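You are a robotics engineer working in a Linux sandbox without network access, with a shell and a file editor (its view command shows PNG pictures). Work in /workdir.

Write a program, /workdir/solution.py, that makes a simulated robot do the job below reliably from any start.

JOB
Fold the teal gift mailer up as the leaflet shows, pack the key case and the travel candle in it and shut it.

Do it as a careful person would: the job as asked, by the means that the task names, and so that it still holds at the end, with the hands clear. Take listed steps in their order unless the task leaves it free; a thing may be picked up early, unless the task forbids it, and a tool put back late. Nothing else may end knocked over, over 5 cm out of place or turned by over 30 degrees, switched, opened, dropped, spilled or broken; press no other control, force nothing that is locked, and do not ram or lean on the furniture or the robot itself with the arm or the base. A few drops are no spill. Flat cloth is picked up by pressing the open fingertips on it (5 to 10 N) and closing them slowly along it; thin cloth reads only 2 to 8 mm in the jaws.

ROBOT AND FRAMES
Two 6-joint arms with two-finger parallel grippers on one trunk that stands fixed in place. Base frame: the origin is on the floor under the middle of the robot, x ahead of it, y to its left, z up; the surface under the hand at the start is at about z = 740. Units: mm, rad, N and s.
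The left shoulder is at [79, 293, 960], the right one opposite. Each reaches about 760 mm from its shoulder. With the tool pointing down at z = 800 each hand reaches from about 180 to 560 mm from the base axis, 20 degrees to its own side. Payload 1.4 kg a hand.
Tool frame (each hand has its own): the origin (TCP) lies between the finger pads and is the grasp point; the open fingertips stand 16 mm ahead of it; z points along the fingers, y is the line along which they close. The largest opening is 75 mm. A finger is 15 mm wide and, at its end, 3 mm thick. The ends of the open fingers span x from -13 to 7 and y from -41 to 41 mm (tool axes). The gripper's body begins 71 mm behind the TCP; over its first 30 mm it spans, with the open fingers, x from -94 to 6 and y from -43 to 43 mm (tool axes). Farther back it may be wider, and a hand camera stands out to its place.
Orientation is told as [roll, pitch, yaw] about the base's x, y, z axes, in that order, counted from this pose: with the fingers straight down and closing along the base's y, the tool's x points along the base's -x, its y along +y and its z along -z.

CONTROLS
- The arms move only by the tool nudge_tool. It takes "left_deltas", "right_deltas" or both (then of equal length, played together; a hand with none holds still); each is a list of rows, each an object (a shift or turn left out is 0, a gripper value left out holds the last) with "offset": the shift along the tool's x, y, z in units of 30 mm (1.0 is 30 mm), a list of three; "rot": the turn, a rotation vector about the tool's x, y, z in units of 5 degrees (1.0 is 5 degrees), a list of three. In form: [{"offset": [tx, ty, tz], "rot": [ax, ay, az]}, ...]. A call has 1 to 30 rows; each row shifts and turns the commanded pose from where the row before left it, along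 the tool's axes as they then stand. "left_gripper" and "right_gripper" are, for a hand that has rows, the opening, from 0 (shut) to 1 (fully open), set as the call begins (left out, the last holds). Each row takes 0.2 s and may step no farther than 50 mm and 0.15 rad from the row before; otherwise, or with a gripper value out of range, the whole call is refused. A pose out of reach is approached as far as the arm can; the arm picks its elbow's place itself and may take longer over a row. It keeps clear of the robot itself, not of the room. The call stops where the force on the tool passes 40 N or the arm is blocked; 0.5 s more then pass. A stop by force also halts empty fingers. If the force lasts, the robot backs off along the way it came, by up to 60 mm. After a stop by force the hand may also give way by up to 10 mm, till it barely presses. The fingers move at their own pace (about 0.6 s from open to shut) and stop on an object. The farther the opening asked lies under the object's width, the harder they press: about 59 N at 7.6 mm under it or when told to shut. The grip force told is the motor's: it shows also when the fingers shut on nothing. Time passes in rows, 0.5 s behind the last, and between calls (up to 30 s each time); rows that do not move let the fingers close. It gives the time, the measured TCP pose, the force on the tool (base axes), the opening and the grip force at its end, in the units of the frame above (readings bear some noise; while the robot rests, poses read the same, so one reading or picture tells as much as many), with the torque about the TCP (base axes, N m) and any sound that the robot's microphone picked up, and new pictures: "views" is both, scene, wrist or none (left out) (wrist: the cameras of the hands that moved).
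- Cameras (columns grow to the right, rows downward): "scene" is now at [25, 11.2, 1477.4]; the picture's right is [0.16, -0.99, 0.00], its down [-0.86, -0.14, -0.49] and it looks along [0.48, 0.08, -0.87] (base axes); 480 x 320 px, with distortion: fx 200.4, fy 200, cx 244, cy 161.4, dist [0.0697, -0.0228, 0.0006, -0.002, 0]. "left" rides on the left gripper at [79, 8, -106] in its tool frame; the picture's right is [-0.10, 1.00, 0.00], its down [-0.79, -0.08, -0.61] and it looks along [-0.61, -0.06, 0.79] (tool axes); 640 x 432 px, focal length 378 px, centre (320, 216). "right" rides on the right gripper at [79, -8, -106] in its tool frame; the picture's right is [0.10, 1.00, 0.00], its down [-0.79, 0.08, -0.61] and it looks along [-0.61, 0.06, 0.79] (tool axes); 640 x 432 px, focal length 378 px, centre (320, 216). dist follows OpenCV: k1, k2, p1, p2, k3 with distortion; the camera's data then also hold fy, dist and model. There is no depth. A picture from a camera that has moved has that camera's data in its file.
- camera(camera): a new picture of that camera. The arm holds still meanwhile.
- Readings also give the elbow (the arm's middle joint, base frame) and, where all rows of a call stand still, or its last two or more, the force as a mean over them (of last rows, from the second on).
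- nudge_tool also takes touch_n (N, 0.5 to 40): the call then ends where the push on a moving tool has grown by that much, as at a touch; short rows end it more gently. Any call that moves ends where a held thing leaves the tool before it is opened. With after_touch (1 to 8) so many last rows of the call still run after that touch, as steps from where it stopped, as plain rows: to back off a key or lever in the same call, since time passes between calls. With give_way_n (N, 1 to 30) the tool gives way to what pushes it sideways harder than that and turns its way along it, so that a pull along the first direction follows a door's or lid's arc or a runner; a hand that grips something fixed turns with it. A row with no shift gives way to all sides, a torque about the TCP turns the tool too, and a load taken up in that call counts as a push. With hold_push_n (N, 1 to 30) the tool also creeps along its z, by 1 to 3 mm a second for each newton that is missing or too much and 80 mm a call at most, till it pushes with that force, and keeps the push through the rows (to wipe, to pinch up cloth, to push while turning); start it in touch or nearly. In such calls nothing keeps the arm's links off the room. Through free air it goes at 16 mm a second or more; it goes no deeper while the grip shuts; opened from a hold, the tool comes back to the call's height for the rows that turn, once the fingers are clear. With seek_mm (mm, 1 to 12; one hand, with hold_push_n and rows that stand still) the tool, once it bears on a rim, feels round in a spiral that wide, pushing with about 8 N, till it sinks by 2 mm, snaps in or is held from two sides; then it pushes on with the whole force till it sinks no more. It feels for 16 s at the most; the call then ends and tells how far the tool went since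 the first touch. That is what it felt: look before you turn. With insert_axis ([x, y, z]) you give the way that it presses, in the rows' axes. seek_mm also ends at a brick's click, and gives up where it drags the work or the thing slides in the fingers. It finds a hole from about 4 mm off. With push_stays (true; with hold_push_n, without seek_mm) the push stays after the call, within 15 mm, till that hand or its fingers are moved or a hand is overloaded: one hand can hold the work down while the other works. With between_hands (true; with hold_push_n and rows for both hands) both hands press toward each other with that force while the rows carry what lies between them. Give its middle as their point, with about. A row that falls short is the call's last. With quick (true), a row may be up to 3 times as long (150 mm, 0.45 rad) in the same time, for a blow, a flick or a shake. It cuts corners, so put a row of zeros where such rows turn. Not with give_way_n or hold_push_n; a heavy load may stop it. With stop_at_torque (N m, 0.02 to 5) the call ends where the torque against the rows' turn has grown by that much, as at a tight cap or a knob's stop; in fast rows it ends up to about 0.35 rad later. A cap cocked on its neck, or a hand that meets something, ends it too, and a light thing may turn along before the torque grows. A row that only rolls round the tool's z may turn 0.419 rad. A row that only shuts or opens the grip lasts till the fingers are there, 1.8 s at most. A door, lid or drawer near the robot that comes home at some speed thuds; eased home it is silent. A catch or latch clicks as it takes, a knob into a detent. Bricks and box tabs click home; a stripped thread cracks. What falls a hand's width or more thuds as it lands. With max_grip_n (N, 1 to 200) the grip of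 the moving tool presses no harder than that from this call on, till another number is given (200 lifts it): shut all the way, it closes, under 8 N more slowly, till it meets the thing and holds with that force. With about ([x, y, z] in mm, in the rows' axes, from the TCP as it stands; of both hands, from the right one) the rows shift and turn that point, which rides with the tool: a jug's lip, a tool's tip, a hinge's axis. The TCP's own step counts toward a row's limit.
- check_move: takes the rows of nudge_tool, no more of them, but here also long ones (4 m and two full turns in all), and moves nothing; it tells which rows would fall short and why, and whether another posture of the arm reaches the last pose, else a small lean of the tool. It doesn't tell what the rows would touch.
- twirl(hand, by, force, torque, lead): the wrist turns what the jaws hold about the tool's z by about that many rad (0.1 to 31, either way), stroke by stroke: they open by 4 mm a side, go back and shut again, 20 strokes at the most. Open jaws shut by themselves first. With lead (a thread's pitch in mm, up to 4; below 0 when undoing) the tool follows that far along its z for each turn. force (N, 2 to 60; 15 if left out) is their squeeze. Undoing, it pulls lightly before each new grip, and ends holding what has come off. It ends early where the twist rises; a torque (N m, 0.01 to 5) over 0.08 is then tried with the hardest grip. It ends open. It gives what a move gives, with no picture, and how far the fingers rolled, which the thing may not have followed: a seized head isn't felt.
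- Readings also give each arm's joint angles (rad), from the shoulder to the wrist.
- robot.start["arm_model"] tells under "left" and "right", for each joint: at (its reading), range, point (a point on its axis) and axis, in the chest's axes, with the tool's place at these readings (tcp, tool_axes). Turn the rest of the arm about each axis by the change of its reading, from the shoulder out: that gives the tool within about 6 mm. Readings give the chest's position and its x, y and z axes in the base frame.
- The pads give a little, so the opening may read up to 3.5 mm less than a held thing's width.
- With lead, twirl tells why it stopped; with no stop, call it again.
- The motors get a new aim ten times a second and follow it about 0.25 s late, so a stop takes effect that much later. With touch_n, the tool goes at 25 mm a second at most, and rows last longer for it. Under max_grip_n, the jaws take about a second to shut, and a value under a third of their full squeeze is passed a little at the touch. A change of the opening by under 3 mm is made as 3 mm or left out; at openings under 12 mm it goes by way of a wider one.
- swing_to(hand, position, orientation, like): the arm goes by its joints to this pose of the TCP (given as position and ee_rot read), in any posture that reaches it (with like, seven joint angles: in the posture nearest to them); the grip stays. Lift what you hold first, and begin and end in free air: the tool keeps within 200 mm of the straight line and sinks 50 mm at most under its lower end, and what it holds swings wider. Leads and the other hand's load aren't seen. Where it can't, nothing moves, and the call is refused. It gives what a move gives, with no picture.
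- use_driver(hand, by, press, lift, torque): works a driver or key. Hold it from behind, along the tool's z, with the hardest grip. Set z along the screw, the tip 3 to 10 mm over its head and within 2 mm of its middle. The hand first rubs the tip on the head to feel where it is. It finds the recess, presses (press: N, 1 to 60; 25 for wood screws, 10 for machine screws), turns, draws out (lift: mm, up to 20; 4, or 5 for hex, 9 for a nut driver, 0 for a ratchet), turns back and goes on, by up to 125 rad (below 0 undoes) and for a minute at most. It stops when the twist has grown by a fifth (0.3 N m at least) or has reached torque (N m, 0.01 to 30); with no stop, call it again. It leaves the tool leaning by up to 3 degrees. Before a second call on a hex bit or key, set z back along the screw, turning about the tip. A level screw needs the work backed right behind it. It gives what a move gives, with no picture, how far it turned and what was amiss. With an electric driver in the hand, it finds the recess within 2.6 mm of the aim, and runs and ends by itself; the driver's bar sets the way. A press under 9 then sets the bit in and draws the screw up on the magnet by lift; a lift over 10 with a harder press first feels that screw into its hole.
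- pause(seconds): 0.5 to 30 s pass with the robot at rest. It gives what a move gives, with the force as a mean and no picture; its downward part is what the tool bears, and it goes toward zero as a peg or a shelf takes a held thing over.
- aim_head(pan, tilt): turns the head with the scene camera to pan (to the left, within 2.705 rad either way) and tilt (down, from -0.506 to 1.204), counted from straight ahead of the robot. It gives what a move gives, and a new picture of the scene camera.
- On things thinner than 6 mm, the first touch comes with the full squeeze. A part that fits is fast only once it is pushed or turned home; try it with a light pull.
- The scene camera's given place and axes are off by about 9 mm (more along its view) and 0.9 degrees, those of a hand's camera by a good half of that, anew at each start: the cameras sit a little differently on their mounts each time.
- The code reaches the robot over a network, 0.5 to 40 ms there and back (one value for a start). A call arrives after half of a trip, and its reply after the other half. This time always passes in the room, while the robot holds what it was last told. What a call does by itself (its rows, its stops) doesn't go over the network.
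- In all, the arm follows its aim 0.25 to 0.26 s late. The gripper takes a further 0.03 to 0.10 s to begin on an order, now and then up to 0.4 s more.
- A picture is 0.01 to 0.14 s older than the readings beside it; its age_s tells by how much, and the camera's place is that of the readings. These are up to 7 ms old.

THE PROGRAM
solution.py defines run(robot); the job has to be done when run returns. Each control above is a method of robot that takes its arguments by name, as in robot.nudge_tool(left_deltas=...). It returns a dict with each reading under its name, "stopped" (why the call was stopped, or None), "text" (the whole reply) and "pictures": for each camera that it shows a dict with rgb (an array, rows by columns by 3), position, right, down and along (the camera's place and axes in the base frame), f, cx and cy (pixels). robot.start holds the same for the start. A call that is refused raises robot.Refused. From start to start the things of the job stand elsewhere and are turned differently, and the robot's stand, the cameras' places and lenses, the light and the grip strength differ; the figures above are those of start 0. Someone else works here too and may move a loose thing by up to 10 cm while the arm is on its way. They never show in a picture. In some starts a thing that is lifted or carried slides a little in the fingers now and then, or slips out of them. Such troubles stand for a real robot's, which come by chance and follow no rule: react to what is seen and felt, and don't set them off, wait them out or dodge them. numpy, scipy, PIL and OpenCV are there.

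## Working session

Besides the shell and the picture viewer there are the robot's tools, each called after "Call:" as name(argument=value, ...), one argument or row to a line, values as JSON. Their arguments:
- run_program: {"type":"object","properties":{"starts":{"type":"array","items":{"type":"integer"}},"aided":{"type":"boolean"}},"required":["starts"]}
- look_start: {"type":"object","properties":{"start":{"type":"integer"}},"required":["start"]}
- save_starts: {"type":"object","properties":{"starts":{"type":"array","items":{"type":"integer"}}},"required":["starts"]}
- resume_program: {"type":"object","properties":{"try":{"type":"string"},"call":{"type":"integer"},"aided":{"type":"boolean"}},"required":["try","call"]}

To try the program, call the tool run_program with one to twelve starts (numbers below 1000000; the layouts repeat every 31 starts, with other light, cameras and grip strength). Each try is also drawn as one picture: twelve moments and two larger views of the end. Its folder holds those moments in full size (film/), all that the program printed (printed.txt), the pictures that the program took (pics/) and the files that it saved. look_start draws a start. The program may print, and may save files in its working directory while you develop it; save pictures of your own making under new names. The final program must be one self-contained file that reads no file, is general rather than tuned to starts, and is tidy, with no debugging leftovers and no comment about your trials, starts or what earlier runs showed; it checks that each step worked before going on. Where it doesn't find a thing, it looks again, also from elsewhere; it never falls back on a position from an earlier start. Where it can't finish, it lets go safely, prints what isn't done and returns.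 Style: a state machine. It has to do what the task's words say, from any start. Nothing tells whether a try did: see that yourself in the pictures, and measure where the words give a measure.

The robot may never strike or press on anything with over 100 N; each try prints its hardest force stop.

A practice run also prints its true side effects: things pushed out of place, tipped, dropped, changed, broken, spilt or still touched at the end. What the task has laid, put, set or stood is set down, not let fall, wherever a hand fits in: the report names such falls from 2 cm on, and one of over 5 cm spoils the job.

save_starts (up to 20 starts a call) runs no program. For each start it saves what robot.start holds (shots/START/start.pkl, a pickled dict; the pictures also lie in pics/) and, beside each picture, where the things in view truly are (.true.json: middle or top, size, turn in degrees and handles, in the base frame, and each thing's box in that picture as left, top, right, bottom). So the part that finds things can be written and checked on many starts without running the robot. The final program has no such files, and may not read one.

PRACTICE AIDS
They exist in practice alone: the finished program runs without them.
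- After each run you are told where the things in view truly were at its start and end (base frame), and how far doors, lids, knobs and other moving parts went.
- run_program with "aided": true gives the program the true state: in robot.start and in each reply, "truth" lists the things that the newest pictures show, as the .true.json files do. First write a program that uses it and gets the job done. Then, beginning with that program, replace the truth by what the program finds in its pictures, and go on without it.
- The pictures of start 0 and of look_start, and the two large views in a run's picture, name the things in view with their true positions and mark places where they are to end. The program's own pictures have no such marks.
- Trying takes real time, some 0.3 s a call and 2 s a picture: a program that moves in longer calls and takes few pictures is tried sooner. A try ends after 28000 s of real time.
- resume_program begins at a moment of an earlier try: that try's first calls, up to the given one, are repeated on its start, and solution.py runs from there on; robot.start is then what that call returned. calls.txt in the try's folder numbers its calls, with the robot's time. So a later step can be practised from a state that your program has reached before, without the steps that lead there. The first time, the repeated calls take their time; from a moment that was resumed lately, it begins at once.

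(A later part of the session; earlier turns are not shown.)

```bash
cd /workdir; cat dev/lib_fit.py dev/lib_arm.py
```

```text
# ---------------------------------------------------------------- the items and the table in a picture

class Item:
    """A thing to pack: its outline, the part of it that bears a print, and where it was seen last."""

    def __init__(self, name, outline, printed, height, warmth, yaws, grip_at):
        self.name, self.height, self.warmth, self.yaws, self.grip_at = name, height, warmth, yaws, grip_at
        self.outline, self.printed = np.array(outline, float), np.array(printed, float)
        self.width, self.radius = np.ptp(self.outline[:, 1]), np.linalg.norm(self.outline, axis=1).max()
        self.round = len(yaws) == 1
        self.place = None


def make_items():
    circle, square = np.array([polar(1, a) for a in range(0, 360, 15)]), np.array([(1, 1), (-1, 1), (-1, -1), (1, -1)])
    return [Item('travel candle', 24.5 * circle, 21 * circle, 18, 0.16, [0.0], 3.5),
            Item('key case', square * (37.5, 22.5), square * (29, 13), 17, 0.038, np.arange(-90.0, 90, 6), -3.0)]


def table_like(view, grid):
    """On this grid: how much warmer in colour than the table each point is, and which points are bright enough to tell."""
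    image = view.top_view(view.image, grid)
    grey = image.mean(-1)
    warmth = (image[..., 0] - image[..., 2]) / (grey + 0.03)
    usable = (grey > 0.22) & (view.top_view(view.hue, grid) < 0.2)
    plain = usable & (grey > 0.6) & (np.abs(warmth) < 0.12)
    return warmth - (np.median(warmth[plain]) if plain.any() else 0.0), usable & ((grey > 0.4) | (warmth > 0.07))


def over_surroundings(layer, usable, step):
    """What is left of the layer when its patches wider than an item, such as shadows, are taken away."""
    def blurred(values, size):
        weight = cv2.GaussianBlur(usable.astype(np.float32), (0, 0), size / step)
        return cv2.GaussianBlur(np.where(usable, values, 0).astype(np.float32), (0, 0), size / step) / (weight + 1e-4)

    smooth = np.where(usable, blurred(layer, 3), blurred(np.minimum(layer, 0.06), 12))
    disc = cv2.getStructuringElement(cv2.MORPH_ELLIPSE, (2 * int(36 / step) + 1,) * 2)
    return layer - cv2.morphologyEx(smooth, cv2.MORPH_OPEN, disc)


def search_item(view, item, centre, within, step, yaws=None, but=()):
    """The item's (x, y, yaw) near centre that fits the picture best, and how well (1 at best)."""
    half = int(70 / step)
    grid = plane_grid(centre, half * step + step * np.ceil(within / step), step, TABLE + item.height)
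    warmth, usable = table_like(view, grid)
    vote = np.clip(over_surroundings(warmth, usable, step) / item.warmth - 1, -0.6, 0.6) / 0.6
    vote = np.where(usable, vote, 0).astype(np.float32)
    for place in but:
        vote[np.linalg.norm(grid[..., :2] - place[:2], axis=-1) < 42] = 0
    foot = (view.pos[:2] - centre[:2]) * item.height / (view.pos[2] - TABLE)

    def filled(points):
        corners = cv2.convexHull(np.round((points / step + half) * 8).astype(np.int32))
        return cv2.fillConvexPoly(np.zeros((2 * half + 1,) * 2, np.float32), corners, 1, shift=3)

    best = None
    for yaw in item.yaws if yaws is None else yaws:
        top, printed = (points @ rot_z(yaw)[:2, :2].T for points in (item.outline, item.printed))
        whole = filled(np.r_[top, top + foot])
        inside, rim = whole - filled(printed), cv2.dilate(whole, np.ones((2 * int(9 / step) + 1,) * 2)) - whole
        scores = cv2.matchTemplate(vote, inside / inside.sum() - rim / rim.sum(), cv2.TM_CCORR) / 2
        _, score, _, (i, j) = cv2.minMaxLoc(scores)
        if best is None or score > best[1]:
            best = vec(*grid[j + half, i + half, :2], yaw), score
    return best


def find_item(view, item, centre, within, but=()):
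    """Searches coarsely, then finely round the best place."""
    place, _ = search_item(view, item, vec(*centre[:2]), within, 3.0, but=but)
    place, _ = search_item(view, item, place, 15, 1.5, but=but)
    return search_item(view, item, place, 4, 0.6, None if item.round else place[2] + np.arange(-6, 6.1, 1.5), but)


def free_table(view):
    """A grid over the table and which of its points show the bare top."""
    grid = plane_grid((500, 0), 640, 8.0, TABLE)
    warmth, usable = table_like(view, grid)
    return grid[..., :2], usable & (np.abs(warmth) < 0.045) & (view.top_view(view.grey, grid) > 0.55)


def near_edge(view):
    """How far ahead the table begins."""
    grid, bare = free_table(view)
    bare = cv2.morphologyEx(bare.astype(np.uint8), cv2.MORPH_OPEN, np.ones((5, 5), np.uint8)) * (grid[..., 0] > 100)
    ahead = bare[np.abs(grid[:, 0, 1]) < 350]
    return np.percentile(grid[0, ahead.argmax(1), 0][ahead.any(1)], 20)


# ---------------------------------------------------------------- the half-folded mailer in a picture

def rim_points(outline):
    """Points along an outline, 3 mm apart, with its direction there."""
    sides = [(a + unit(b - a) * d, unit(b - a)) for a, b in zip(outline, np.roll(outline, -1, 0))
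             for d in np.arange(2.0, np.linalg.norm(b - a) - 1.9, 3.0)]
    return tuple(np.c_[np.array(column), np.zeros(len(sides))] for column in zip(*sides))


RIMS = {name: rim_points(panel[3]) for name, panel in PANELS.items()}


class Shape:
    """Where the mailer is and how far each of its creases is folded."""

    def __init__(self, place, angles=None):
        self.place, self.angles = np.array(place, float), dict(angles or dict.fromkeys(CREASES, 0.0))

    def changed(self, by):
        """A copy, changed by (x, y, yaw) and then by one number for each crease."""
        return Shape(self.place + by[:3], {name: self.angles[name] + d for name, d in zip(CREASES, by[3:])})

    def faces(self, eye):
        """For each panel the frame of its face that is turned to the eye, and 1 if that is its inner face, else -1."""
        origin, axes = box_frame(self.place)
        frames = {name: (axes @ R, origin + axes @ t) for name, (R, t) in panel_frames(self.angles).items()}
        return {name: (R, t + CARD * R[:, 2], 1) if R[:, 2] @ (eye - t) > CARD / 2 else (R, t, -1)
                for name, (R, t) in frames.items()}

    def mask(self, view, scale=1):
        mask = np.zeros(np.array(view.grey.shape) * scale, np.uint8)
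        for name, (R, t, _) in self.faces(view.pos).items():
            uv = (view.project(PANELS[name][3] @ R[:, :2].T + t) + 0.5) * scale - 0.5
            cv2.fillPoly(mask, [np.round(np.clip(uv, -3000, 3000) * 8).astype(np.int32)], 1, shift=3)
        return mask


def coarse_fit(view, shape, loose):
    """Shifts the mailer and tries all angles for the loose creases, till it covers the teal in the picture."""
    vote = (view.hue > 0.3).astype(np.float32) - ((view.hue < 0.22) & (view.grey > 0.4))
    vote = cv2.resize(vote, None, fx=2, fy=2)
    steps = np.eye(3 + len(CREASES))

    def best(changes):
        return shape.changed(max(changes, key=lambda by: vote[shape.changed(by).mask(view, 2) > 0].sum()
                                 - 0.4 * np.abs(by[3:]).sum()))

    for size in (36, 24, 24, 12, 12, 6, 6, 3, 3):
        shape = best([0 * steps[0]] + [s * size * step for s in (1, -1) for step in steps[:3] * vec(1, 1, 0.4)[:, None]])
        if size in (12, 3):
            for name in loose:
                now = shape.angles[name]
                shape = best([(angle - now) * steps[3 + CREASES.index(name)] for angle in np.r_[now, 0:121:6]])
    return shape


def fine_fit(view, shape, loose):
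    """Fits the mailer's outline to the edges between teal and table. Gives the shape and the share of its outline found."""
    spread = np.r_[6, 6, 3, [10 if name in loose else 2.5 if shape.angles[name] > 10 else 0.7 for name in CREASES]]
    x = np.zeros(len(spread))
    for radius in (4, 3, 2, 2):
        now = shape.changed(x)
        mask, found, count = now.mask(view, 2).astype(np.float32), [], 0
        for name, (R, t, side) in now.faces(view.pos).items():
            uv, normals = image_normals(view, RIMS[name][0] @ R.T + t, side * RIMS[name][1] @ R.T, view.pos, view.axes)
            covered = [view.sample(mask, (uv + d * normals) * 2 + 0.5) for d in (-2, -1, 1.2, 2.5)]
            at, rise = find_steps(view, view.red, uv, normals, radius)
            rim = (covered[0] + covered[1] > 1.8) & (covered[2] + covered[3] < 0.2) \
                & (view.sample(view.grey, uv + 3 * normals) > 0.35)
            good = rim & (rise > 0.12) & (view.sample(view.hue, at - 2 * normals) > 0.25)
            found.append((name, RIMS[name][0][good], normals[good], at[good]))
            count += rim.sum()

        def residual(d):
            faces = shape.changed(x + d).faces(view.pos)
            return np.concatenate([((view.project(p @ faces[name][0].T + faces[name][1]) - at) * n).sum(1)
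                                   for name, p, n, at in found])

        step, _, r = robust_step(residual, len(x), radius / 4, spread, x)
        x = x + step
    return shape.changed(x), (np.abs(r) < 0.7).sum() / max(count, 60)


def lid_from_side(view, shape):
    """The angles of lid and tuck flap that fit the mailer's profile best, and the share of that profile which is teal."""
    def match(lid, tuck):
        angles = {'lid': lid, 'tuck': tuck}
        mask = cv2.erode(Shape(shape.place, {**shape.angles, **angles}).mask(view), None)[8:-8, 8:-8]
        x, y, w, h = cv2.boundingRect(mask)
        profile = mask[y:y + h, x:x + w].astype(np.float32)
        score = cv2.matchTemplate(vote[y:y + h + 16, x:x + w + 16], profile, cv2.TM_CCORR).max()
        return score, angles, (score / mask.sum() + 1) / 2

    vote = np.where(view.hue > 0.3, 1, -1).astype(np.float32)
    standing = [(lid, tuck) for lid in range(-12, 63, 3) for tuck in range(0, 81, 8)]
    tucked_in = [(lid, 179 - lid) for lid in range(66, 91, 2)]
    return max((match(*option) for option in standing + tucked_in), key=lambda result: result[0])[1:]


# ---------------------------------------------------------------- moving

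class Failure(Exception):
    """A step did not work out."""


def expect(condition, trouble):
    if not condition:
        raise Failure(trouble)


JOINT_LAG = np.radians([0.25, 0.7, 0.55, 0.35, 0.3, 0.35])    # how far friction keeps a joint behind its aim
JOINT_STIFFNESS = vec(80, 80, 80, 10, 10, 10) * 1000            # N mm a rad
NO_PUSH = np.zeros(3)
SHORT_ROW = re.compile(r'(\w+) hand out of reach.*?row (\d+)(?:.*?short by ([\d.]+) mm)?')


class Arm:
    """One arm: its readings, its calibration and the aim that it was last given."""

    def __init__(self, name, reply):
        self.name, self.side = name, SIDE[name]
        self.err = ERROR_MEAN.copy()
        self.mount = vec(79.47, 7.72 * self.side, -105.76), MOUNT_AXES[name]
        self.mount_fitted, self.load = False, None
        self.way = np.zeros(6)
        self.lead = np.array([-JOINT_LAG, JOINT_LAG])
        self.update(reply)
        self.restart()

    def restart(self, likely_aim=None):
        """Takes the pose in which the arm stands for its goal, and for its aim unless another one is likely."""
        self.sent, self.q_goal, self.goal = likely_aim or self.read, self.q, (*self.pose(), NO_PUSH)
        self.aim_is_known = likely_aim is None

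    def update(self, reply):
        n = self.name
        self.read = vec(*reply[n + '_position']), Rotation.from_euler('xyz', reply[n + '_ee_rot']).as_matrix() @ DOWN
        self.q = arm_ik(n, *self.read)
        self.width = reply[n + '_width']

    def pose(self):
        return true_pose(self.name, self.q, self.way, self.err)

    def tip(self):
        p, R = self.pose()
        return p + TIP * R[:, 2]

    def path(self, grip=None):
        return Path(self, grip)

    def camera_pose(self, q, way, err=None):
        p, R = true_pose(self.name, q, way, self.err if err is None else err)
        return p + R @ self.mount[0], R @ self.mount[1]

    def joints_for(self, pose):
        """The joint readings at which the tool truly has this pose."""
        p, R = pose[:2]
        for _ in range(3):
            at = true_pose(self.name, arm_ik(self.name, p, R), 0.0, self.err)
            p, R = p + pose[0] - at[0], pose[1] @ at[1].T @ R
        return arm_ik(self.name, p, R)

    def reaches(self, poses, margin=0.05):
        joints = np.array([self.joints_for(pose) for pose in poses])
        return bool((joints > JOINT_LOW + margin).all() and (joints < JOINT_HIGH - margin).all())

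    def within_reach(self, goal):
        """The goal, drawn toward an easy pose as far as it takes to reach it."""
        easy = Site(self).goal(330, 300, 190, 0, 15)
        return next((near for near in (blend(goal, easy, t) for t in np.linspace(0, 1, 34)) if self.reaches([near])), easy)

    def can(self, goals, slack=0.0):
        """Whether the arm reaches these goals with ease and keeps its hand, wrist and camera off the trunk."""
        for p, R, _ in goals:
            for part, least_x, free_z in (((-44, 0, -166.3), 215, 985), (self.mount[0], 212, 910),
                                          ((-94, 45, -55), 175, 985), ((-94, -45, -55), 175, 985)):
                x, _, z = p + R @ part
                if x < least_x - slack and z < free_z:
                    return False
        return self.reaches(goals, 0.12)

    def jacobian(self, q):
        """How the fingertips move with each joint."""
        tips = [p + TIP * R[:, 2] for p, R in (arm_chain(self.name, q + 1e-4 * e)[-1] for e in np.eye(7, 6))]
        return (np.array(tips[:6]) - tips[6]) / 1e-4

    def lead_now(self):
        return (self.lead[0] * (1 - self.way) + self.lead[1] * (1 + self.way)) / 2 + BACKLASH * self.way

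    def aim(self, goal):
        """The pose to command next, so that the tool truly has the goal's pose and push."""
        q, push = self.joints_for(goal), goal[2]
        self.way = np.clip(self.way + (q - self.q_goal) / 0.004, -1, 1)
        self.goal, self.q_goal = goal, q
        strain = self.jacobian(q) @ push / JOINT_STIFFNESS if push.any() else 0.0
        return arm_chain(self.name, q + self.lead_now() + strain)[-1]

    def row(self, aim):
        last, self.sent = self.sent, aim
        return row_between(last, aim)

    def learn_lag(self):
        """Corrects the lead of each joint that has come to rest off its goal in free air."""
        miss = self.q_goal + BACKLASH * self.way - self.q
        for j in np.flatnonzero(np.abs(miss) > 0.0006):
            if abs(self.way[j]) > 0.5:
                k = int(self.way[j] > 0)
                self.lead[k, j] = np.clip(self.lead[k, j] + miss[j], *np.sort((2 * k - 1) * vec(-1, 3.5) * JOINT_LAG[j]))
            self.way[j] = np.sign(miss[j])


def row_between(a, b):
    return {'offset': (a[1].T @ (b[0] - a[0]) / 30).tolist(), 'rot': (turn_of(a[1].T @ b[1]) / 5).tolist()}


def rows_between(a, b, step, turn_step):
    n = max(np.linalg.norm(b[0] - a[0]) / step, np.linalg.norm(turn_of(a[1].T @ b[1])) / turn_step)
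    return max(1, int(np.ceil(n - 1e-6)))


class Path:
    """The goals (position, axes, push) of one arm, one a row, and the opening for its gripper."""

    def __init__(self, arm, grip):
        self.arm, self.grip, self.goals, self.end = arm, grip, [], arm.goal

    def to(self, *goals, step=36.0, turn_step=6.5):
        for goal in goals:
            n = max(rows_between(self.end, goal, step, turn_step), int(np.ceil(np.linalg.norm(goal[2] - self.end[2]) / 5)))
            n *= not all(np.allclose(a, b) for a, b in zip(self.end, goal))
            self.goals += [blend(self.end, goal, (k + 1) / n) for k in range(n)]
            self.end = goal
        return self

    def shift(self, by, step=36.0):
        """Goes on by this much in the base frame, without pushing."""
        return self.to((self.end[0] + by, self.end[1], NO_PUSH), step=step)

    def over(self, goal, height):
        """Goes to the goal with the fingertips at least this high over the table on the way."""
        def raised(pose):
            return pose[0] + (0, 0, max(0.0, TABLE + height - (pose[0] + TIP * pose[1][:, 2])[2])), pose[1], NO_PUSH

        first = len(self.goals)
        self.to(raised(self.end), raised(goal), goal, step=44, turn_step=7.5)
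        self.goals[first:-1] = [self.arm.within_reach(way) for way in self.goals[first:-1]]
        return self

    def push(self, force):
        return self.to((*self.end[:2], vec(*force)))

    def wait(self, rows):
        self.goals += [self.end] * rows
        return self


class Site:
    """A frame on the table for one arm: u runs ahead, w out to the arm's own side and z up."""

    def __init__(self, arm, origin=(0, 0), heading=0.0):
        self.arm, self.heading = arm, heading
        self.origin, self.axes = vec(*origin[:2], TABLE), rot_z(heading) * (1, arm.side, 1)

    def goal(self, u, w, z, yaw=0.0, lean=0.0, roll=0.0, at=(0, 0), push=(0, 0, 0)):
        """The goal that has the fingertips' point at (toward the camera, outward) at this place.
        With yaw the hand's back turns outward, with roll the fingers point inward, with lean to its back."""
        s = self.arm.side
        R = rot_z(self.heading + s * yaw) @ rot_x(-s * roll) @ rot_y(-lean) @ DOWN
        return self.origin + self.axes @ vec(u, w, z) - R @ vec(at[0], s * at[1], TIP), R, self.axes @ vec(*push)

    def of(self, point):
        return (point - self.origin) @ self.axes

    def tip(self, at=(0, 0)):
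        p, R = self.arm.pose()
        return self.of(p + R @ vec(at[0], self.arm.side * at[1], TIP))


class Body:
    """Both arms and the cameras."""

    def __init__(self, robot):
        self.robot = robot
        self.left, self.right = Arm('left', robot.start), Arm('right', robot.start)
        self.arms = (self.left, self.right)
        self.reply, self.clicks, self.moved_last = robot.start, 0, ()
        self.head_fix = np.zeros(3), np.eye(3)

    def listen(self, reply):
        self.clicks += 'click' in str(reply.get('heard', ''))
        return reply

    def note(self, reply):
        self.reply = self.listen(reply)
        for arm in self.arms:
            arm.update(reply)
        return reply

    def play(self, *paths, **options):
        """Moves the arms along their paths together."""
        for path in paths:
            path.wait(max(1, *(len(p.goals) for p in paths)) - len(path.goals))
            if not path.arm.reaches(path.goals, 0.0):
                raise Failure('the %s hand does not reach %s' % (path.arm.name, np.round(path.end[0])))
        arms = self.moved_last = [path.arm for path in paths]
        aims = [[arm.aim(goal) for arm, goal in zip(arms, goals)] for goals in zip(*(path.goals for path in paths))]
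        grips = {path.arm.name + '_gripper': float(np.clip(path.grip / 75.0, 0, 1)) for path in paths if path.grip is not None}
        for _ in range(20):
            played = [[arm.sent for arm in arms]]
            while aims and len(played) <= 30:
                n = max(rows_between(a, b, 48, 8.3) for a, b in zip(played[-1], aims[0]))
                played.append([blend(a, b, 1 / n) for a, b in zip(played[-1], aims[0])] if n > 1 else aims.pop(0))
            rows = {arm.name + '_deltas': [arm.row(aim) for aim in own] for arm, own in zip(arms, zip(*played[1:]))}
            reply = self.note(self.robot.nudge_tool(**rows, **grips, **options))
            why = reply['stopped'] or ''
            short = 'now the measured' not in why and SHORT_ROW.search(reply['text'])
            if 'left the tool' in why and not any(arm.load for arm in self.arms):
                idle = [arm for arm in self.arms if arm not in arms]
                aims = [row + [arm.sent for arm in idle] for row in played[int(re.search(r'row (\d+)', why)[1]):] + aims]
                arms = arms + idle
                for arm in arms:
                    arm.sent = arm.read
            elif why and not short:
                for arm in self.arms:
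                    arm.restart()
                raise Failure(why)
            elif short:
                row, missing = int(short[2]), float(short[3] or 0)
                for arm, before, aim in zip(arms, played[row - 1], played[row]):
                    share = 1 - (arm.name == short[1]) * missing / max(np.linalg.norm(aim[0] - before[0]), missing, 1.0)
                    arm.restart(blend(before, aim, share))
                raise Failure(short[0])
            if not aims:
                return
        raise Failure('the move is stopped again and again')

    def renew_aim(self, arm):
        """In free air: gives the arm its aim outright, where a move that fell short has left it in doubt."""
        if not arm.aim_is_known:
            orientation = Rotation.from_matrix(arm.sent[1] @ DOWN).as_euler('xyz')
            self.note(self.robot.swing_to(hand=arm.name, position=arm.sent[0].tolist(), orientation=orientation.tolist(),
                                          like=self.reply[arm.name + '_joint angles']))
            arm.aim_is_known = True

    def allows(self, arm, goals, margin=6):
        """Whether the robot lets the arm go to these goals, even a little nearer to its trunk."""
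        aims = [arm.sent] + [arm_chain(arm.name, arm.joints_for((p - (margin, 0, 0), R)))[-1] for p, R, _ in goals]
        rows = [row_between(a, b) for a, b in zip(aims, aims[1:])]
        return 'fall short' not in self.robot.check_move(**{arm.name + '_deltas': rows})['text']

    def settle(self, *arms, within=0.7, tries=3):
        """Corrects the aims till the tools, free of contact, rest at their goals."""
        for _ in range(tries):
            arms = [arm for arm in arms if np.linalg.norm(arm.tip() - arm.goal[0] - TIP * arm.goal[1][:, 2]) > within]
            if not arms:
                break
            for arm in arms:
                arm.learn_lag()
            self.play(*(arm.path() for arm in arms))

    def pause(self, seconds):
        self.note(self.robot.pause(seconds=seconds))

    def aim_head(self, pan, tilt):
        self.note(self.robot.aim_head(pan=pan, tilt=tilt))

    def look(self, arm=None):
        camera = arm.name if arm else 'scene'
        view = View(self.listen(self.robot.camera(camera=camera))['pictures'][camera], arm)
        if not arm:
            view.pos, view.axes = view.pos + view.axes @ self.head_fix[0], view.axes @ self.head_fix[1]
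        return view

    def correct_head(self, view, pos, axes):
        """Learns how the scene camera sits on the head from its true pose in this view."""
        given = view.axes @ self.head_fix[1].T
        self.head_fix = self.head_fix[0] + given.T @ (pos - view.pos), given.T @ axes


# ---------------------------------------------------------------- calibration

def calibrate(arms, series):
    """Fits the arms' errors to the camera poses seen over the flat blank. Each series of such sightings
    has the blank in one place, roughly known; the fitted places are returned."""
    n, floor = len(ERROR_MEAN), np.diag(vec(0.4, 0.4, 0.4, 0.12, 0.12, 0.12) ** 2)
    seen = [(k, view, pos, R, np.linalg.cholesky(np.linalg.inv(2 * np.linalg.inv(info + 1e-3 * np.eye(6)) + floor)).T)
            for k, (_, sightings) in enumerate(series) for view, (pos, R, info) in sightings]
    rough = np.array([place for place, _ in series])

    def residual(x):
        errs, places = dict(zip(arms, x[:2 * n].reshape(2, n))), x[2 * n:].reshape(-1, 3)
        r = [((places - rough) / (7, 7, 0.6)).ravel()] + [(e - ERROR_MEAN) / ERROR_SPREAD for e in errs.values()]
        for k, view, pos, R, weight in seen:
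            (origin, axes), (p, A) = box_frame(places[k]), view.arm.camera_pose(view.q, view.way, errs[view.arm])
            r.append(weight @ np.r_[axes.T @ (p - origin) - pos, turn_of(axes.T @ A @ R.T)])
        return np.concatenate(r)

    fit = least_squares(residual, np.r_[arms[0].err, arms[1].err, rough.ravel()], method='lm', max_nfev=300)
    fit = least_squares(residual, fit.x, x_scale='jac', loss='soft_l1', f_scale=3, max_nfev=6)
    for arm, err in zip(arms, fit.x[:2 * n].reshape(2, n)):
        arm.err = err
        arm.goal = (*true_pose(arm.name, arm.q_goal, 0.0, err), arm.goal[2])
    return fit.x[2 * n:].reshape(-1, 3), np.sqrt(np.mean(fit.fun[rough.size + 2 * n:] ** 2))
```

```bash
cd /workdir; cat dev/lib_open.py
```

```text
# ---------------------------------------------------------------- finding and laying out

HEAD = (0.0, 1.05)          # pan and tilt
PIVOT = vec(0, 60, 0)       # the blank is turned about this point of it
# Height, yaw, lean and roll of a hand that looks at the blank, and the points by which the blank may be drawn along.
LOOKS = ((130, -50, 5, 0), (70, -20, 15, 20), (70, -90, 0, -10), (90, -70, 25, 10), (60, 0, 5, 35))
PRESS_POINTS = vec(*mirrored([(0, -72), (60, -80), (105, -73), (178, -24), (178, 0), (178, 24), (120, 0), (105, 75),
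                              (92, 168), (50, 168), (35, 228)]), (0, 60), (0, 228))
FRONT_ON = (420, 0)         # where the mailer is worked on once its front wall faces the robot
PACKING_LEAN = 35
CARRY_HEIGHT = 35


def pivot_of(place):
    return place[:2] + (rot_z(place[2]) @ PIVOT)[:2]


def place_with(pivot, yaw):
    return vec(*(pivot - (rot_z(yaw) @ PIVOT)[:2]), yaw)


def on_blank(points, place):
    """Which of these points of the table lie well inside the rim of the flat blank at this place."""
    card = cv2.erode(cv2.dilate(blank_mask(2.0, 250, 0), np.ones((3, 3))), np.ones((7, 7)))
    x, y = np.clip(np.round((points - place[:2]) @ rot_z(place[2])[:2, :2] / 2).astype(int) + 250, 0, 500).T
    return card[y, x] > 0


def apart(a, b):
    """About how far the mailer's rim lies apart at these two places."""
    return np.linalg.norm(a[:2] - b[:2]) + 2.5 * abs(wrap(a[2] - b[2]))


class Grasp:
    """How an arm takes an item: where the hand's back faces, its lean, and how far along the item its tips lie."""

    def __init__(self, arm, heading, lean, along):
        self.arm, self.heading, self.lean, self.along = arm, heading, lean, along

    def goal(self, at, height, turned=0.0, push=0.0):
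        return Site(self.arm, at, self.heading + turned).goal(self.along, 0, height, 0, self.lean, push=(0, 0, -push))

    def view_of(self, at):
        """A goal from which the hand's camera sees the item: with the hand steep if it reaches that, else drawn back."""
        steep, back = (Site(self.arm, at, self.heading).goal(self.along - 80 * np.tan(np.radians(lean)), 0, 85, 0, lean)
                       for lean in (min(self.lean, 8), self.lean))
        return steep if self.arm.can([steep]) else back


class Layout:
    """Knows where things are, and moves the flat blank and the items about."""

    def __init__(self, robot):
        self.body = Body(robot)
        self.left, self.right = self.arms = self.body.arms
        self.play, self.mishaps = self.body.play, (Failure, robot.Refused, ValueError, cv2.error)
        self.place, self.work_place = None, None
        self.angles = dict.fromkeys(CREASES, 0.0)
        self.items = make_items()
        self.series = []

    def attempt(self, action, *args):
        """Whether the action goes through."""
        try:
            action(*args)
        except self.mishaps as trouble:
            self.trace('attempt', trouble)
            return False
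        return True

    def other(self, arm):
        return self.right if arm is self.left else self.left

    def aside(self, arm, ahead=280, out=490):
        """The path that takes a hand out of the scene camera's view of the table."""
        goal = arm.within_reach(Site(arm).goal(ahead, out, 240))
        return arm.path().push(NO_PUSH).over(goal, 170 if self.angles['back'] > 10 else 90)

    def hands_aside(self, *at):
        self.play(*(self.aside(arm, *at) for arm in self.arms))

    def viewpoints(self):
        """Pictures of the table: first as things stand, then with the hands and the head elsewhere."""
        yield self.body.look()
        for pan, ahead, out in ((0, 280, 490), (0.35, 380, 570), (-0.35, 280, 330)):
            self.hands_aside(ahead, out)
            self.body.aim_head(pan, HEAD[1])
            view = self.body.look()
            self.body.aim_head(*HEAD)
            yield view
        self.hands_aside()

    # ------------------------------------------------------------ the flat blank

    def find_blank(self):
        """Learns where the flat blank lies, and gives the picture that showed it."""
        for view in self.viewpoints():
            place, seen = search_blank(view, (450, -30), 300, np.arange(-180, 180, 5.0))
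            place, _ = search_blank(view, place, 12, place[2] + np.arange(-4, 5.0), 2.0)
            shape, _ = fine_fit(view, Shape(place), ())
            self.trace('blank', shape.place, seen)
            if seen > 0.75 and camera_over_blank(view, shape.place):
                self.place = shape.place
                return view
        raise Failure('the flat blank is not to be seen')

    def fit_mounts(self):
        """Learns how each hand's camera sits, from its fingers against the table."""
        for ahead, out, height in ((380, 330, 150), (360, 430, 110), (400, 250, 110)):
            arms = [arm for arm in self.arms if not arm.mount_fitted]
            if arms:
                self.play(*(arm.path(75).over(Site(arm).goal(ahead, out, height), 100) for arm in arms))
            for arm in arms:
                mount = fit_mount(arm.name, [self.body.look(arm)])
                arm.mount, arm.mount_fitted = mount or arm.mount, bool(mount)
                self.trace('mount', arm.mount[0], arm.mount_fitted)

    def look_goal(self, arm, height, yaw, lean, roll):
        """A goal within reach from which the hand's camera looks as squarely at the blank as it can."""
        p, R, _ = Site(arm).goal(0, 0, height, yaw, lean, roll)
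        eye, along = p + R @ arm.mount[0], R @ arm.mount[1][:, 2]
        best = pivot_of(self.place) - (eye + along * (TABLE - eye[2]) / along[2])[:2]
        best[0] = min(best[0], 430)
        goals = (Site(arm, at).goal(0, 0, height, yaw, lean, roll) for at in np.linspace(best, (380, 200 * arm.side), 12))
        return next((goal for goal in goals if arm.can([goal])), None)

    def calibrate_on_blank(self, looks):
        """Looks at the blank with both hands' cameras, and fits the arms and the scene camera to what they see."""
        before, sightings = self.place, []
        for arm in self.arms:
            for goal in filter(None, (self.look_goal(arm, *look) for look in looks)):
                self.play(arm.path(75).over(goal, 60), self.aside(self.other(arm)))
                view = self.body.look(arm)
                found = camera_over_blank(view, search_blank(view, before, 50, before[2] + np.arange(-12, 13.0, 2))[0])
                sightings += [(view, found)] if found else []
            self.play(self.aside(arm))
        view = self.find_blank()
        head = camera_over_blank(view, self.place)
        counts = [sum(seen.arm is arm for seen, _ in sightings) for arm in self.arms]
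        expect(apart(before, self.place) <= 4, 'the blank has been moved')
        expect(min(counts) >= 2, 'the blank does not show clearly')
        self.series.append((before, sightings))
        places, misfit = calibrate(self.arms, self.series)
        self.trace('calibrated', counts, places[-1], misfit)
        if misfit > 2.5:
            self.series.pop()
            raise Failure('the pictures of the blank do not agree')
        self.place = places[-1]
        origin, axes = box_frame(self.place)
        self.body.correct_head(view, origin + axes @ head[0], axes @ head[1])

    def drawing(self, arm, track):
        """The goals with which a hand presses on the blank and draws it along the track; None if out of reach."""
        pushes = np.c_[2.6 * unit(np.gradient(track, axis=0)) * (1, arm.side), np.full(len(track), -6)]
        options = ([Site(arm, at).goal(0, 0, 3, 0, lean, roll, push=push) for at, push in zip(track, pushes)]
                   for lean in (14, 26, 3, 40, -10) for roll in (12, 28))
        return next((goals for goals in options if arm.can(goals[::4])), None)

    def strokes(self):
        """Ways to draw the blank toward the work place, the best first. It takes two hands far apart to turn it."""
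        miss, start = wrap(self.work_place[2] - self.place[2]), pivot_of(self.place)
        shift = pivot_of(self.work_place) - (abs(miss) > 60) * vec(25, 10) - start

        def tracks(limit, slip):
            """The press points' tracks that stay on the card, even if the blank falls so many eighths of the way behind."""
            by = np.clip(miss, -limit, limit)
            places = [place_with(start + t * shift, self.place[2] + t * by) for t in np.linspace(0, 1.15, 9)]
            own = np.stack([PRESS_POINTS @ rot_z(place[2])[:2, :2].T + place[:2] for place in places], 1)
            return own[on_blank(own[:, -1], places[8 - slip])]

        for limit, slip in ((50, 2), (30, 2), (30, 0)) if np.linalg.norm(shift) < 70 else ((10, 2), (10, 0)):
            own = tracks(limit, slip)
            span = (own[:, None, :, 1] - own[None, :, :, 1]).min(-1)
            for i, k in zip(*np.unravel_index(np.argsort(-span, None)[:50], span.shape)):
                if span[i, k] > 170:
                    yield {self.left: own[i], self.right: own[k]}
        for track in sorted(tracks(0, 0), key=lambda track: np.linalg.norm(track[0] - start)):
            yield {self.left if track[4, 1] > 0 else self.right: track}

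    def slide_blank(self):
        """Makes the best stroke that the arms reach."""
        for tracks in self.strokes():
            ways = {arm: self.drawing(arm, track) for arm, track in tracks.items()}
            if all(ways.values()):
                self.play(*(arm.path(0).over((way[0][0] + (0, 0, 18), way[0][1], NO_PUSH), 50) for arm, way in ways.items()))
                self.play(*(arm.path().shift((0, 0, -18), step=9).push((0, 0, -6)).to(*way, step=16)
                            for arm, way in ways.items()))
                self.play(*(self.aside(arm, 320, 400) for arm in ways))
                return
        raise Failure('the blank is out of reach')

    # ------------------------------------------------------------ the items

    def find(self, item):
        """Learns where the item lies, and gives the picture that showed it."""
        for view in self.viewpoints():
            others = [other.place for other in self.items if other is not item and other.place is not None]
            place, score = find_item(view, item, (450, 0), 620, others)
            self.trace('item', item.name, place, score)
            if score > 0.5:
                item.place = place
                return view
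        raise Failure('the %s is not to be seen' % item.name)

    def room_needed(self, grid):
        """For each point of the grid, how far it lies outside the room that the mailer and the fingertips need."""
        needed = (np.linalg.norm(grid - pivot_of(self.work_place) + (12, 5), axis=-1) < 255) \
            | (np.linalg.norm(grid - FRONT_ON, axis=-1) < 235)
        step = grid[0, 1, 0] - grid[0, 0, 0]
        needed = needed.astype(np.uint8)
        for shift in np.linspace((0, 0), pivot_of(self.work_place) - pivot_of(self.place), 8):
            for *_, outline in PANELS.values():
                corners = outline @ rot_z(self.place[2])[:2, :2].T + self.place[:2] + shift - grid[0, 0]
                cv2.fillPoly(needed, [np.round(corners / step).astype(np.int32)], 1)
        return cv2.distanceTransform(1 - needed, cv2.DIST_L2, 5) * step

    def in_the_way(self, item, view):
        grid = free_table(view)[0]
        nearest = np.linalg.norm(grid - item.place[:2], axis=-1).argmin()
        return self.room_needed(grid).flat[nearest] < item.radius + 12

    def grasp_for(self, item, for_packing):
        """The best way to take the item that the robot allows, or None."""
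        headings = np.arange(-180, 180, 10.0) if item.round else wrap(item.place[2] + vec(0, 180))
        leans = (PACKING_LEAN,) if for_packing else (30, 20, 40, 10, 50, 0, -12, -22)
        shifts = (0,) if for_packing or item.round else (0, 22, -22)
        options = [(abs(heading) / 3 + abs(lean - PACKING_LEAN) + 2 * abs(shift) + 150 * (arm.side * item.place[1] < 0),
                    Grasp(arm, heading, lean, shift + item.grip_at * lean / PACKING_LEAN))
                   for arm in self.arms for heading in headings for lean in leans for shift in shifts]
        for _, grasp in sorted(options, key=lambda option: option[0]):
            goals = [grasp.view_of(item.place), grasp.goal(item.place, 35), grasp.goal(item.place, 6)]
            if grasp.arm.can(goals, 12) and self.body.allows(grasp.arm, goals):
                return grasp
        return None

    def approach(self, item, grasp):
        """Brings the open fingers just over the item, after a close look at where it lies now."""
        arm = grasp.arm
        self.play(arm.path(75).over(grasp.view_of(item.place), 100), self.aside(self.other(arm)))
        place, score = find_item(self.body.look(arm), item, item.place, 50)
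        self.trace('close look', item.name, arm.name, grasp.heading, grasp.lean, place, score)
        expect(score > 0.45 and np.linalg.norm(place[:2] - item.place[:2]) < 22, 'the %s is no longer there' % item.name)
        item.place = place
        grasp.heading += 0 if item.round else wrap(place[2] - grasp.heading, 180)
        self.play(arm.path().to(grasp.goal(place, 32), step=20))
        self.body.settle(arm, within=1.5)

    def pick(self, item, grasp):
        """Takes the item. If it doesn't show clearly between the fingers, the hand first looks again from above."""
        arm = grasp.arm
        self.approach(item, grasp)
        still, score = find_item(self.body.look(arm), item, item.place, 20)
        self.trace('last look', item.name, still, score)
        if score < 0.35 or np.linalg.norm(still[:2] - item.place[:2]) > 12:
            self.approach(item, grasp)
        self.play(arm.path().to(grasp.goal(item.place, 7), step=8))
        expect(arm.tip()[2] < TABLE + 13, 'the fingers have come down on the %s' % item.name)
        self.play(arm.path(0).wait(3), max_grip_n=30)
        self.trace('gripped', arm.tip(), arm.width)
        self.check_hold(arm, item)
        arm.load = item, arm.goal
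        self.play(arm.path().shift((0, 0, 11), step=6))
        self.check_hold(arm, item)

    def check_hold(self, arm, item):
        expect(-6 < arm.width - item.width < 3, 'the %s is not in the hand' % item.name)

    def let_go(self, arm, opening):
        arm.load = None
        self.play(arm.path(opening).push(NO_PUSH).wait(2), max_grip_n=200)

    def put_back(self, arm):
        """Sets what the hand still holds down where it was taken."""
        (item, taken), arm.load = arm.load, None
        if abs(arm.width - item.width) < 6:
            self.play(arm.path().over((taken[0] + (0, 0, 12), *taken[1:]), CARRY_HEIGHT).to(taken, step=4))
            self.let_go(arm, 75)

    def free_spots(self, view, item):
        """Places on the bare table, out of the way, where the item can lie; the best come first."""
        grid, bare = free_table(view)
        bare = cv2.morphologyEx(bare.astype(np.uint8), cv2.MORPH_CLOSE, np.ones((2, 2), np.uint8))
        bare[np.linalg.norm(grid - item.place[:2], axis=-1) < item.radius + 25] = 1
        room = np.minimum(cv2.distanceTransform(bare, cv2.DIST_L2, 5) * 8 - 5, self.room_needed(grid) - 25)
        spots = grid[room > item.radius]
        cost = np.linalg.norm(np.abs(spots) - (400, 380), axis=-1) + 0.5 * np.linalg.norm(spots - item.place[:2], axis=-1)
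        return spots[np.argsort(cost)]

    def set_aside(self, item, view):
        """Carries the item, just over the table, to a free place where it is easy to take."""
        spots, grasp = self.free_spots(view, item), self.grasp_for(item, False)
        expect(grasp, 'the %s is out of reach' % item.name)
        self.pick(item, grasp)
        arm, others = grasp.arm, [other.place[:2] for other in self.items if other is not item and other.place is not None]
        for spot in spots[spots[:, 1] * arm.side > 0][:600:6]:
            track = np.linspace(item.place[:2], spot, 9)
            height = CARRY_HEIGHT if any(np.linalg.norm(track - other, axis=1).min() < 150 for other in others) else 18
            for turned in (-grasp.heading, -grasp.heading / 2, 0):
                way = [grasp.goal(at, height, turned * k / 8) for k, at in enumerate(track)]
                if arm.can(way[2:]) and self.body.allows(arm, way, 0):
                    self.play(arm.path().to(*way, step=24, turn_step=5))
                    self.check_hold(arm, item)
                    self.play(arm.path().to(grasp.goal(spot, 12, turned), step=8).to(grasp.goal(spot, 6, turned, 1), step=3))
                    self.let_go(arm, 75)
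                    self.trace('set aside', spot, turned)
                    self.play(self.aside(arm))
                    return
        raise Failure('there is no free place for the %s' % item.name)
```

```bash
cd /workdir; sed -n 1,260p dev/lib_job.py
```

```text
# ---------------------------------------------------------------- folding and packing

WING_OVER = 172     # folded card springs back, so wings and ears are folded well past their places
EAR_OVER = 143
BEAK = 38           # the opening with which the fingers span lid and tuck flap


def crease_moment(angle, length):
    """About what it takes to fold a fresh crease this far, in N mm."""
    return length * np.interp(angle, (0, 20, 40, 90, 135), (0, 1.3, 1.7, 1.2, 0.9))


def tangent(angle, size):
    """A push along a rising fold's way, as (u, w, z)."""
    return (0, *polar(size, angle + 90))


def lid_faces(lid, tuck):
    """Where two fingertips lie on the outer faces of lid and tuck flap, as (u, z)."""
    crease = vec(51.5, 60.2) + polar(99.9, 90 + lid)
    on_tuck = polar(np.interp(tuck, (108, 124), (40, 43)), 90 + lid + tuck) + polar(1.3, lid + tuck)
    return crease - polar(24, 90 + lid) + polar(1.3, lid), crease + on_tuck


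class Job(Layout):
    """The moves that fold the mailer, pack it and shut it."""

    # ------------------------------------------------------------ looking and common moves

    def fit_box(self, view, loose):
        """Fits the mailer's place and the angles of the loose creases to a picture. False if it doesn't fit."""
        shape = Shape(self.place, self.angles)
        for search in (True, True) if loose else (False, True, True):
            shape = coarse_fit(view, shape, loose) if search else shape
            fitted, quality = fine_fit(view, shape, loose)
            self.trace('fit', fitted.place, quality, *('%.0f' % fitted.angles[name] for name in loose))
            if quality > 0.68:
                self.place = fitted.place
                self.angles.update({name: fitted.angles[name] for name in loose})
                return True
        return False

    def look_over(self, *loose):
        """Looks at the mailer while no hand holds it."""
        expect(any(self.fit_box(view, loose) for view in self.viewpoints()), 'the mailer is not to be made out')
        if 'lid' in loose:
            self.play(self.right.path(75).over(self.site(self.right).goal(-55, 270, 135, -76, 50), 150))
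            angles, share = lid_from_side(self.body.look(self.right), Shape(self.place, self.angles))
            self.trace('side view', angles, share)
            expect(share > 0.7, 'the mailer is not to be made out from the side')
            self.angles.update(angles)

    def confirm(self, within=8):
        """Looks whether the mailer still lies where the hands expect it."""
        before = self.place
        expect(self.fit_box(self.body.look(), ()) and apart(before, self.place) < within, 'the mailer has moved')

    def site(self, arm):
        """The arm's frame at the middle of the floor, square to the mailer."""
        return Site(arm, self.place, wrap(self.place[2], 90))

    def lid_arm(self):
        """The arm on the lid's side while the lid points sideways."""
        return self.left if abs(wrap(self.place[2])) < 90 else self.right

    def on_panel(self, site, name, x, y, off=0.0, angles=()):
        """A point off a panel's outer face and the way into that face, both in the site's frame.
        x (counted to the panel's own side) and y tell where it lies in the flat blank."""
        (origin, axes), (R, t) = box_frame(self.place), panel_frames({**self.angles, **dict(angles)})[name]
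        point = R @ vec(x * (name[1] if isinstance(name, tuple) else 1), y, -off) + t
        return site.of(origin + axes @ point), axes @ R[:, 2] @ site.axes

    def press(self, path, u, w, *turned, clear=12, force=20):
        """Adds to the path: comes down on the card from above and holds it."""
        site = self.site(path.arm)
        return path.to(site.goal(u, w, clear, *turned)).to(site.goal(u, w, 3, *turned), step=6).push((0, 0, -force))

    def lift_off(self, arm, height=12):
        return arm.path().push(NO_PUSH).shift((0, 0, height), step=12)

    def hold_floor(self, holder):
        """Holds the mailer down by its floor, after a last look at where it lies."""
        site = self.site(holder)
        self.play(holder.path(0).over(site.goal(-8, 24, 80, 0, 24, 10), 95))
        self.confirm()
        self.play(self.press(holder.path(), -8, 24, 0, 24, 10, force=14))

    def stand_by(self, arm, height=110):
        """The path that takes a hand up and out to its own side."""
        return arm.path().push(NO_PUSH).over(self.site(arm).goal(-50, 220, 130, 0, 20, 10), height)

    def hands_off(self):
        self.play(*(self.stand_by(arm) for arm in self.arms))

    def over_edge(self, path, u, edge, opening):
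        """Adds to the path: brings the outer finger just beyond the flat card's edge."""
        high, low = (self.site(path.arm).goal(u, edge + 5, z, -14, 0, 12, (-6.7, opening / 2)) for z in (25, 5))
        return path.to(high).to(low, step=10)

    def get_under(self, arm, u, edge, opening, push):
        """Brings the outer finger under the flat card's edge. One corner of the fingertip pushes on the edge
        and lifts it by friction; the hand then rocks about that corner till the other one is underneath."""
        site, corner = self.site(arm), (-6.7, opening / 2)
        self.body.settle(arm)
        path = arm.path().to(site.goal(u, edge + 4, 0.5, -14, 0, 12, corner, (0, 0, -2)), step=2)
        path.to(site.goal(u, edge, 0.5, -14, 0, 12, corner, (0, -4, -3)), step=1).push(site.axes @ (0, -push, -3)).wait(2)
        for inward, z, yaw, lean, roll, share in ((0, 10, -14, 0, 12, 1), (0.6, 14, -14, 22, 14, 1),
                                                  (1.4, 16, 8, 22, 30, 0.7), (10, 16, 0, 15, 40, 0.2)):
            path.to(site.goal(u, edge - inward, z, yaw, lean, roll, corner, (0, -push * share, 0)), step=2.5, turn_step=3)
        self.play(path)
        self.trace('under', site.tip(corner))

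    # ------------------------------------------------------------ front wall, back wall and ears

    def raise_front(self):
        """Sweeps the front wall up and over. The other hand holds the blank, first far from the crease, then on the floor."""
        holder = self.lid_arm()
        arm = self.other(holder)
        site, u, opening = self.site(arm), -42, 22
        self.play(self.press(holder.path(0), u, 135, 0, 14, 10, force=25), self.over_edge(arm.path(opening), u, 110, opening))
        self.get_under(arm, u, 110, opening, 8)

        def on_wall(angle, push=0.0):
            return site.goal(u, *(polar(46, angle) + (51.5, 1.3)), 0, 15, 42, (0, opening / 2), tangent(angle, push))

        def sweep(start, end):
            return arm.path().to(*(on_wall(a, crease_moment(a, 170) / 46) for a in np.arange(start, end + 1, 8)), step=9)

        self.play(self.press(self.lift_off(holder, 17), u, -8, 0, 14, 25, clear=20), arm.path().to(on_wall(8), step=3))
        self.trace('held')
        self.play(sweep(14, 78).to(on_wall(55), on_wall(28), step=12))
        self.trace('half')
        self.play(self.press(self.lift_off(holder, 8), u, 33, 0, 14, 25))
        self.play(sweep(38, 142))
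        self.angles['front'] = 83
        self.trace('over', site.tip((0, opening / 2)))
        self.body.pause(20)
        self.play(arm.path().to(*(on_wall(a) for a in np.linspace(135, 65, 8)), step=9).shift(site.axes @ (0, 15, 40)))
        self.trace('free')

    def raise_back(self):
        """Sweeps the back wall up and over, with the lid as a lever. The other hand holds the floor, then a side flap."""
        arm = self.lid_arm()
        holder = self.other(arm)
        site, hold, u, opening = self.site(arm), self.site(holder), -30, 40
        self.play(self.lift_off(arm, 30).to(site.goal(u, 262, 30, -14, 0, 12)), holder.path(0).shift((0, 0, 50)))
        self.play(self.press(holder.path().to(hold.goal(u, -6, 100, 0, 14, 5)), u, -6, 0, 14, 5),
                  self.over_edge(arm.path(opening), u, 262.4, opening))
        self.get_under(arm, u, 262.4, opening, 6)

        def on_lid(angle, push=0.0):
            yaw, lean = (np.interp(angle, (80, 140), ends) for ends in ((0, -33), (10, 18)))
            return site.goal(u, *(polar(192, angle) + (51.5, 1.3)), yaw, lean, 45, (0, opening / 2), tangent(angle, push))

        self.play(arm.path().to(on_lid(4), step=4).to(*(on_lid(a, 1.0) for a in np.linspace(8, 70, 12)), step=24)
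                  .to(*(on_lid(a) for a in np.linspace(60, 25, 6)), step=30))
        self.trace('up')
        to_flap = self.lift_off(holder, 65).to(hold.goal(-120, 0, 70, -45, 14, 0), hold.goal(-150, 15, 60, -90, 20, -22))
        self.play(self.press(to_flap, -150, 15, -90, 20, -25))
        self.trace('held')
        self.play(arm.path().to(*(on_lid(a, 1.0) for a in np.linspace(32, 146, 19)), step=24))
        self.angles['back'] = 81
        self.trace('over', site.tip((0, opening / 2)))
        self.body.pause(20)
        self.play(arm.path().to(*(on_lid(a) for a in np.linspace(138, 72, 11)), step=24).shift(site.axes @ (0, 10, 50)))
        self.trace('free')

    def face_front(self):
        """Takes the front wall between the fingers and turns the mailer till that wall faces the robot."""
        arm = self.lid_arm()
        holder, start = self.other(arm), self.place.copy()
        site, hold = self.site(arm), self.site(holder)
        self.play(self.lift_off(holder, 25).to(hold.goal(-170, 60, 110, -60, 14, 0), Site(holder).goal(300, 330, 100, -20)))
        self.play(arm.path(40).to(site.goal(-50, 60, 245, 0, 35, 45), site.goal(-50, -58, 210, 0, 35, 30))
                  .to(site.goal(-30, -58, 80, 0, 25)).to(site.goal(-30, -57, 28, 0, 25), step=14))
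        self.play(arm.path(0).to(site.goal(-30, -51.5, 28, 0, 25), step=1.5).wait(4), max_grip_n=20)
        self.trace('pinched', arm.width)
        expect(arm.width > 1, 'the front wall is not between the fingers')
        end = vec(*FRONT_ON, start[2] + wrap(-90 - start[2]))
        self.play(arm.path().to(*(Site(arm, p, site.heading + p[2] - start[2]).goal(-30, -51.5, 30, 0, 25)
                                  for p in np.linspace(start, end, 19)[1:]), step=15))
        self.place = end
        self.play(arm.path(40).wait(2).shift((0, 0, 70), step=18), max_grip_n=200)
        self.trace('turned')

    def ear_point(self, wall, angle, radius=38.0, height=10.0, off=4.0):
        """A point off the outer face of the ear at this angle, as (u, w, z)."""
        s = 1 if wall == 'back' else -1
        along, across = polar(1, self.angles[wall]), polar(1, self.angles[wall] + 90)
        out, inward = polar(radius, angle) + polar(off, angle - 90)
        u, z = (51.5, 1.3) + along * height + across * inward
        return s * u, 85 + out, z

    def fold_ear(self, arm, wall):
        """Sweeps this wall's ear in with the shut fingertips; the stages tell lean and roll at each angle of the ear."""
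        site = self.site(arm)
        stages = np.array({'front': ((-18, 30, 30), (0, 30, 30), (45, 25, 30), (90, 20, 35), (EAR_OVER, 18, 38)),
                           'back': ((-18, 10, 45), (0, 10, 45), (45, 25, 45), (90, 35, 38), (EAR_OVER, 37, 35))}[wall], float)

        def on_ear(angle, push=0.0):
            lean, roll = (np.interp(angle, stages[:, 0], column) for column in stages[:, 1:].T)
            point = vec(*self.ear_point(wall, angle))
            return site.goal(*point, 0, lean, roll, push=push * unit(self.ear_point(wall, angle + 1) - point))

        start = on_ear(-18)
        self.play(arm.path(0).over((start[0] + site.axes @ (0, 45, 25), *start[1:]), 70).to(start, step=18)
                  .to(*(on_ear(a, crease_moment(a, 53) / 38) for a in np.linspace(-9, EAR_OVER, 16)), step=9))
        self.trace(wall + ' ear over', site.tip())
        self.body.pause(5)
        self.angles[wall + ' ear', -arm.side] = 86
        self.play(arm.path().to(*map(on_ear, np.linspace(EAR_OVER - 12, 60, 6)), step=12).shift(site.axes @ (0, 45, 30)))
        self.trace('free')

    # ------------------------------------------------------------ side walls

    def hold_lid(self, holder):
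        """Pinches the lid's edge from the side and stands the back wall upright with it."""
        site, lean = self.site(holder), 62

        def on_lid(angle, out=0.0, push=0.0):
            u, z = polar(103, angle) + (51.5, 1.3)
            return site.goal(u, 67 + out, z, -90 + 0.12 * out, lean, 90 - angle, push=(0, 0, -push))

        now = self.angles['back']
        self.play(holder.path(60).over(on_lid(now, 100), 100).to(on_lid(now), step=24))
        self.body.settle(holder, within=1.5)
        self.trace('round lid', site.tip(), site.of(holder.goal[0] + TIP * holder.goal[1][:, 2]))
        self.play(holder.path(0).wait(5), max_grip_n=35)
        self.trace('pinched', holder.width)
        expect(holder.width > 1, 'the lid is not between the fingers')
        self.play(holder.path().to(on_lid(91), step=6).to(on_lid(91, 0, 6)))
        self.angles['back'] = 91
        self.trace('lid held', site.tip())

    def nudge_front(self, arm):
        """Pushes the front wall upright, so that its ears leave room for the wall top."""
        site = self.site(arm)
        self.play(arm.path(0).over(site.goal(-90, 50, 48, 0, 25, 10), 110)
                  .to(site.goal(-60, 50, 48, 0, 25, 10), step=6).wait(2))
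        self.trace('nudged', site.tip())
        self.play(arm.path().to(site.goal(-76, 50, 48, 0, 25, 10), step=4).shift((-10, 0, 60)))
        self.angles['front'] = 82
        self.trace('free')

    def on_flap(self, arm, angle, finger, push=0.0, radius=106):
        """The goal with one finger under the side flap (outer wall, top and inner wall as one) at this angle."""
        return self.site(arm).goal(-26, *(polar(radius, angle) + (88.2, 1.3)), 0, 25, 38, (0, finger), tangent(angle, push))

    def raise_side(self, arm):
        """Creases a side flap, so that it stays half raised."""
        site, opening = self.site(arm), 40
        self.play(self.over_edge(arm.path(opening), -26, 210.4, opening))
        self.get_under(arm, -26, 210.4, opening, 6)
        self.play(arm.path().to(self.on_flap(arm, 6, opening / 2), step=4)
                  .to(*(self.on_flap(arm, a, opening / 2, 1.2) for a in np.linspace(12, 80, 10)), step=18))
        self.trace('upright')
        self.play(arm.path().to(*(self.on_flap(arm, a, opening / 2) for a in np.linspace(68, 32, 4)), step=24)
                  .shift(site.axes @ (0, 15, 35)))
```

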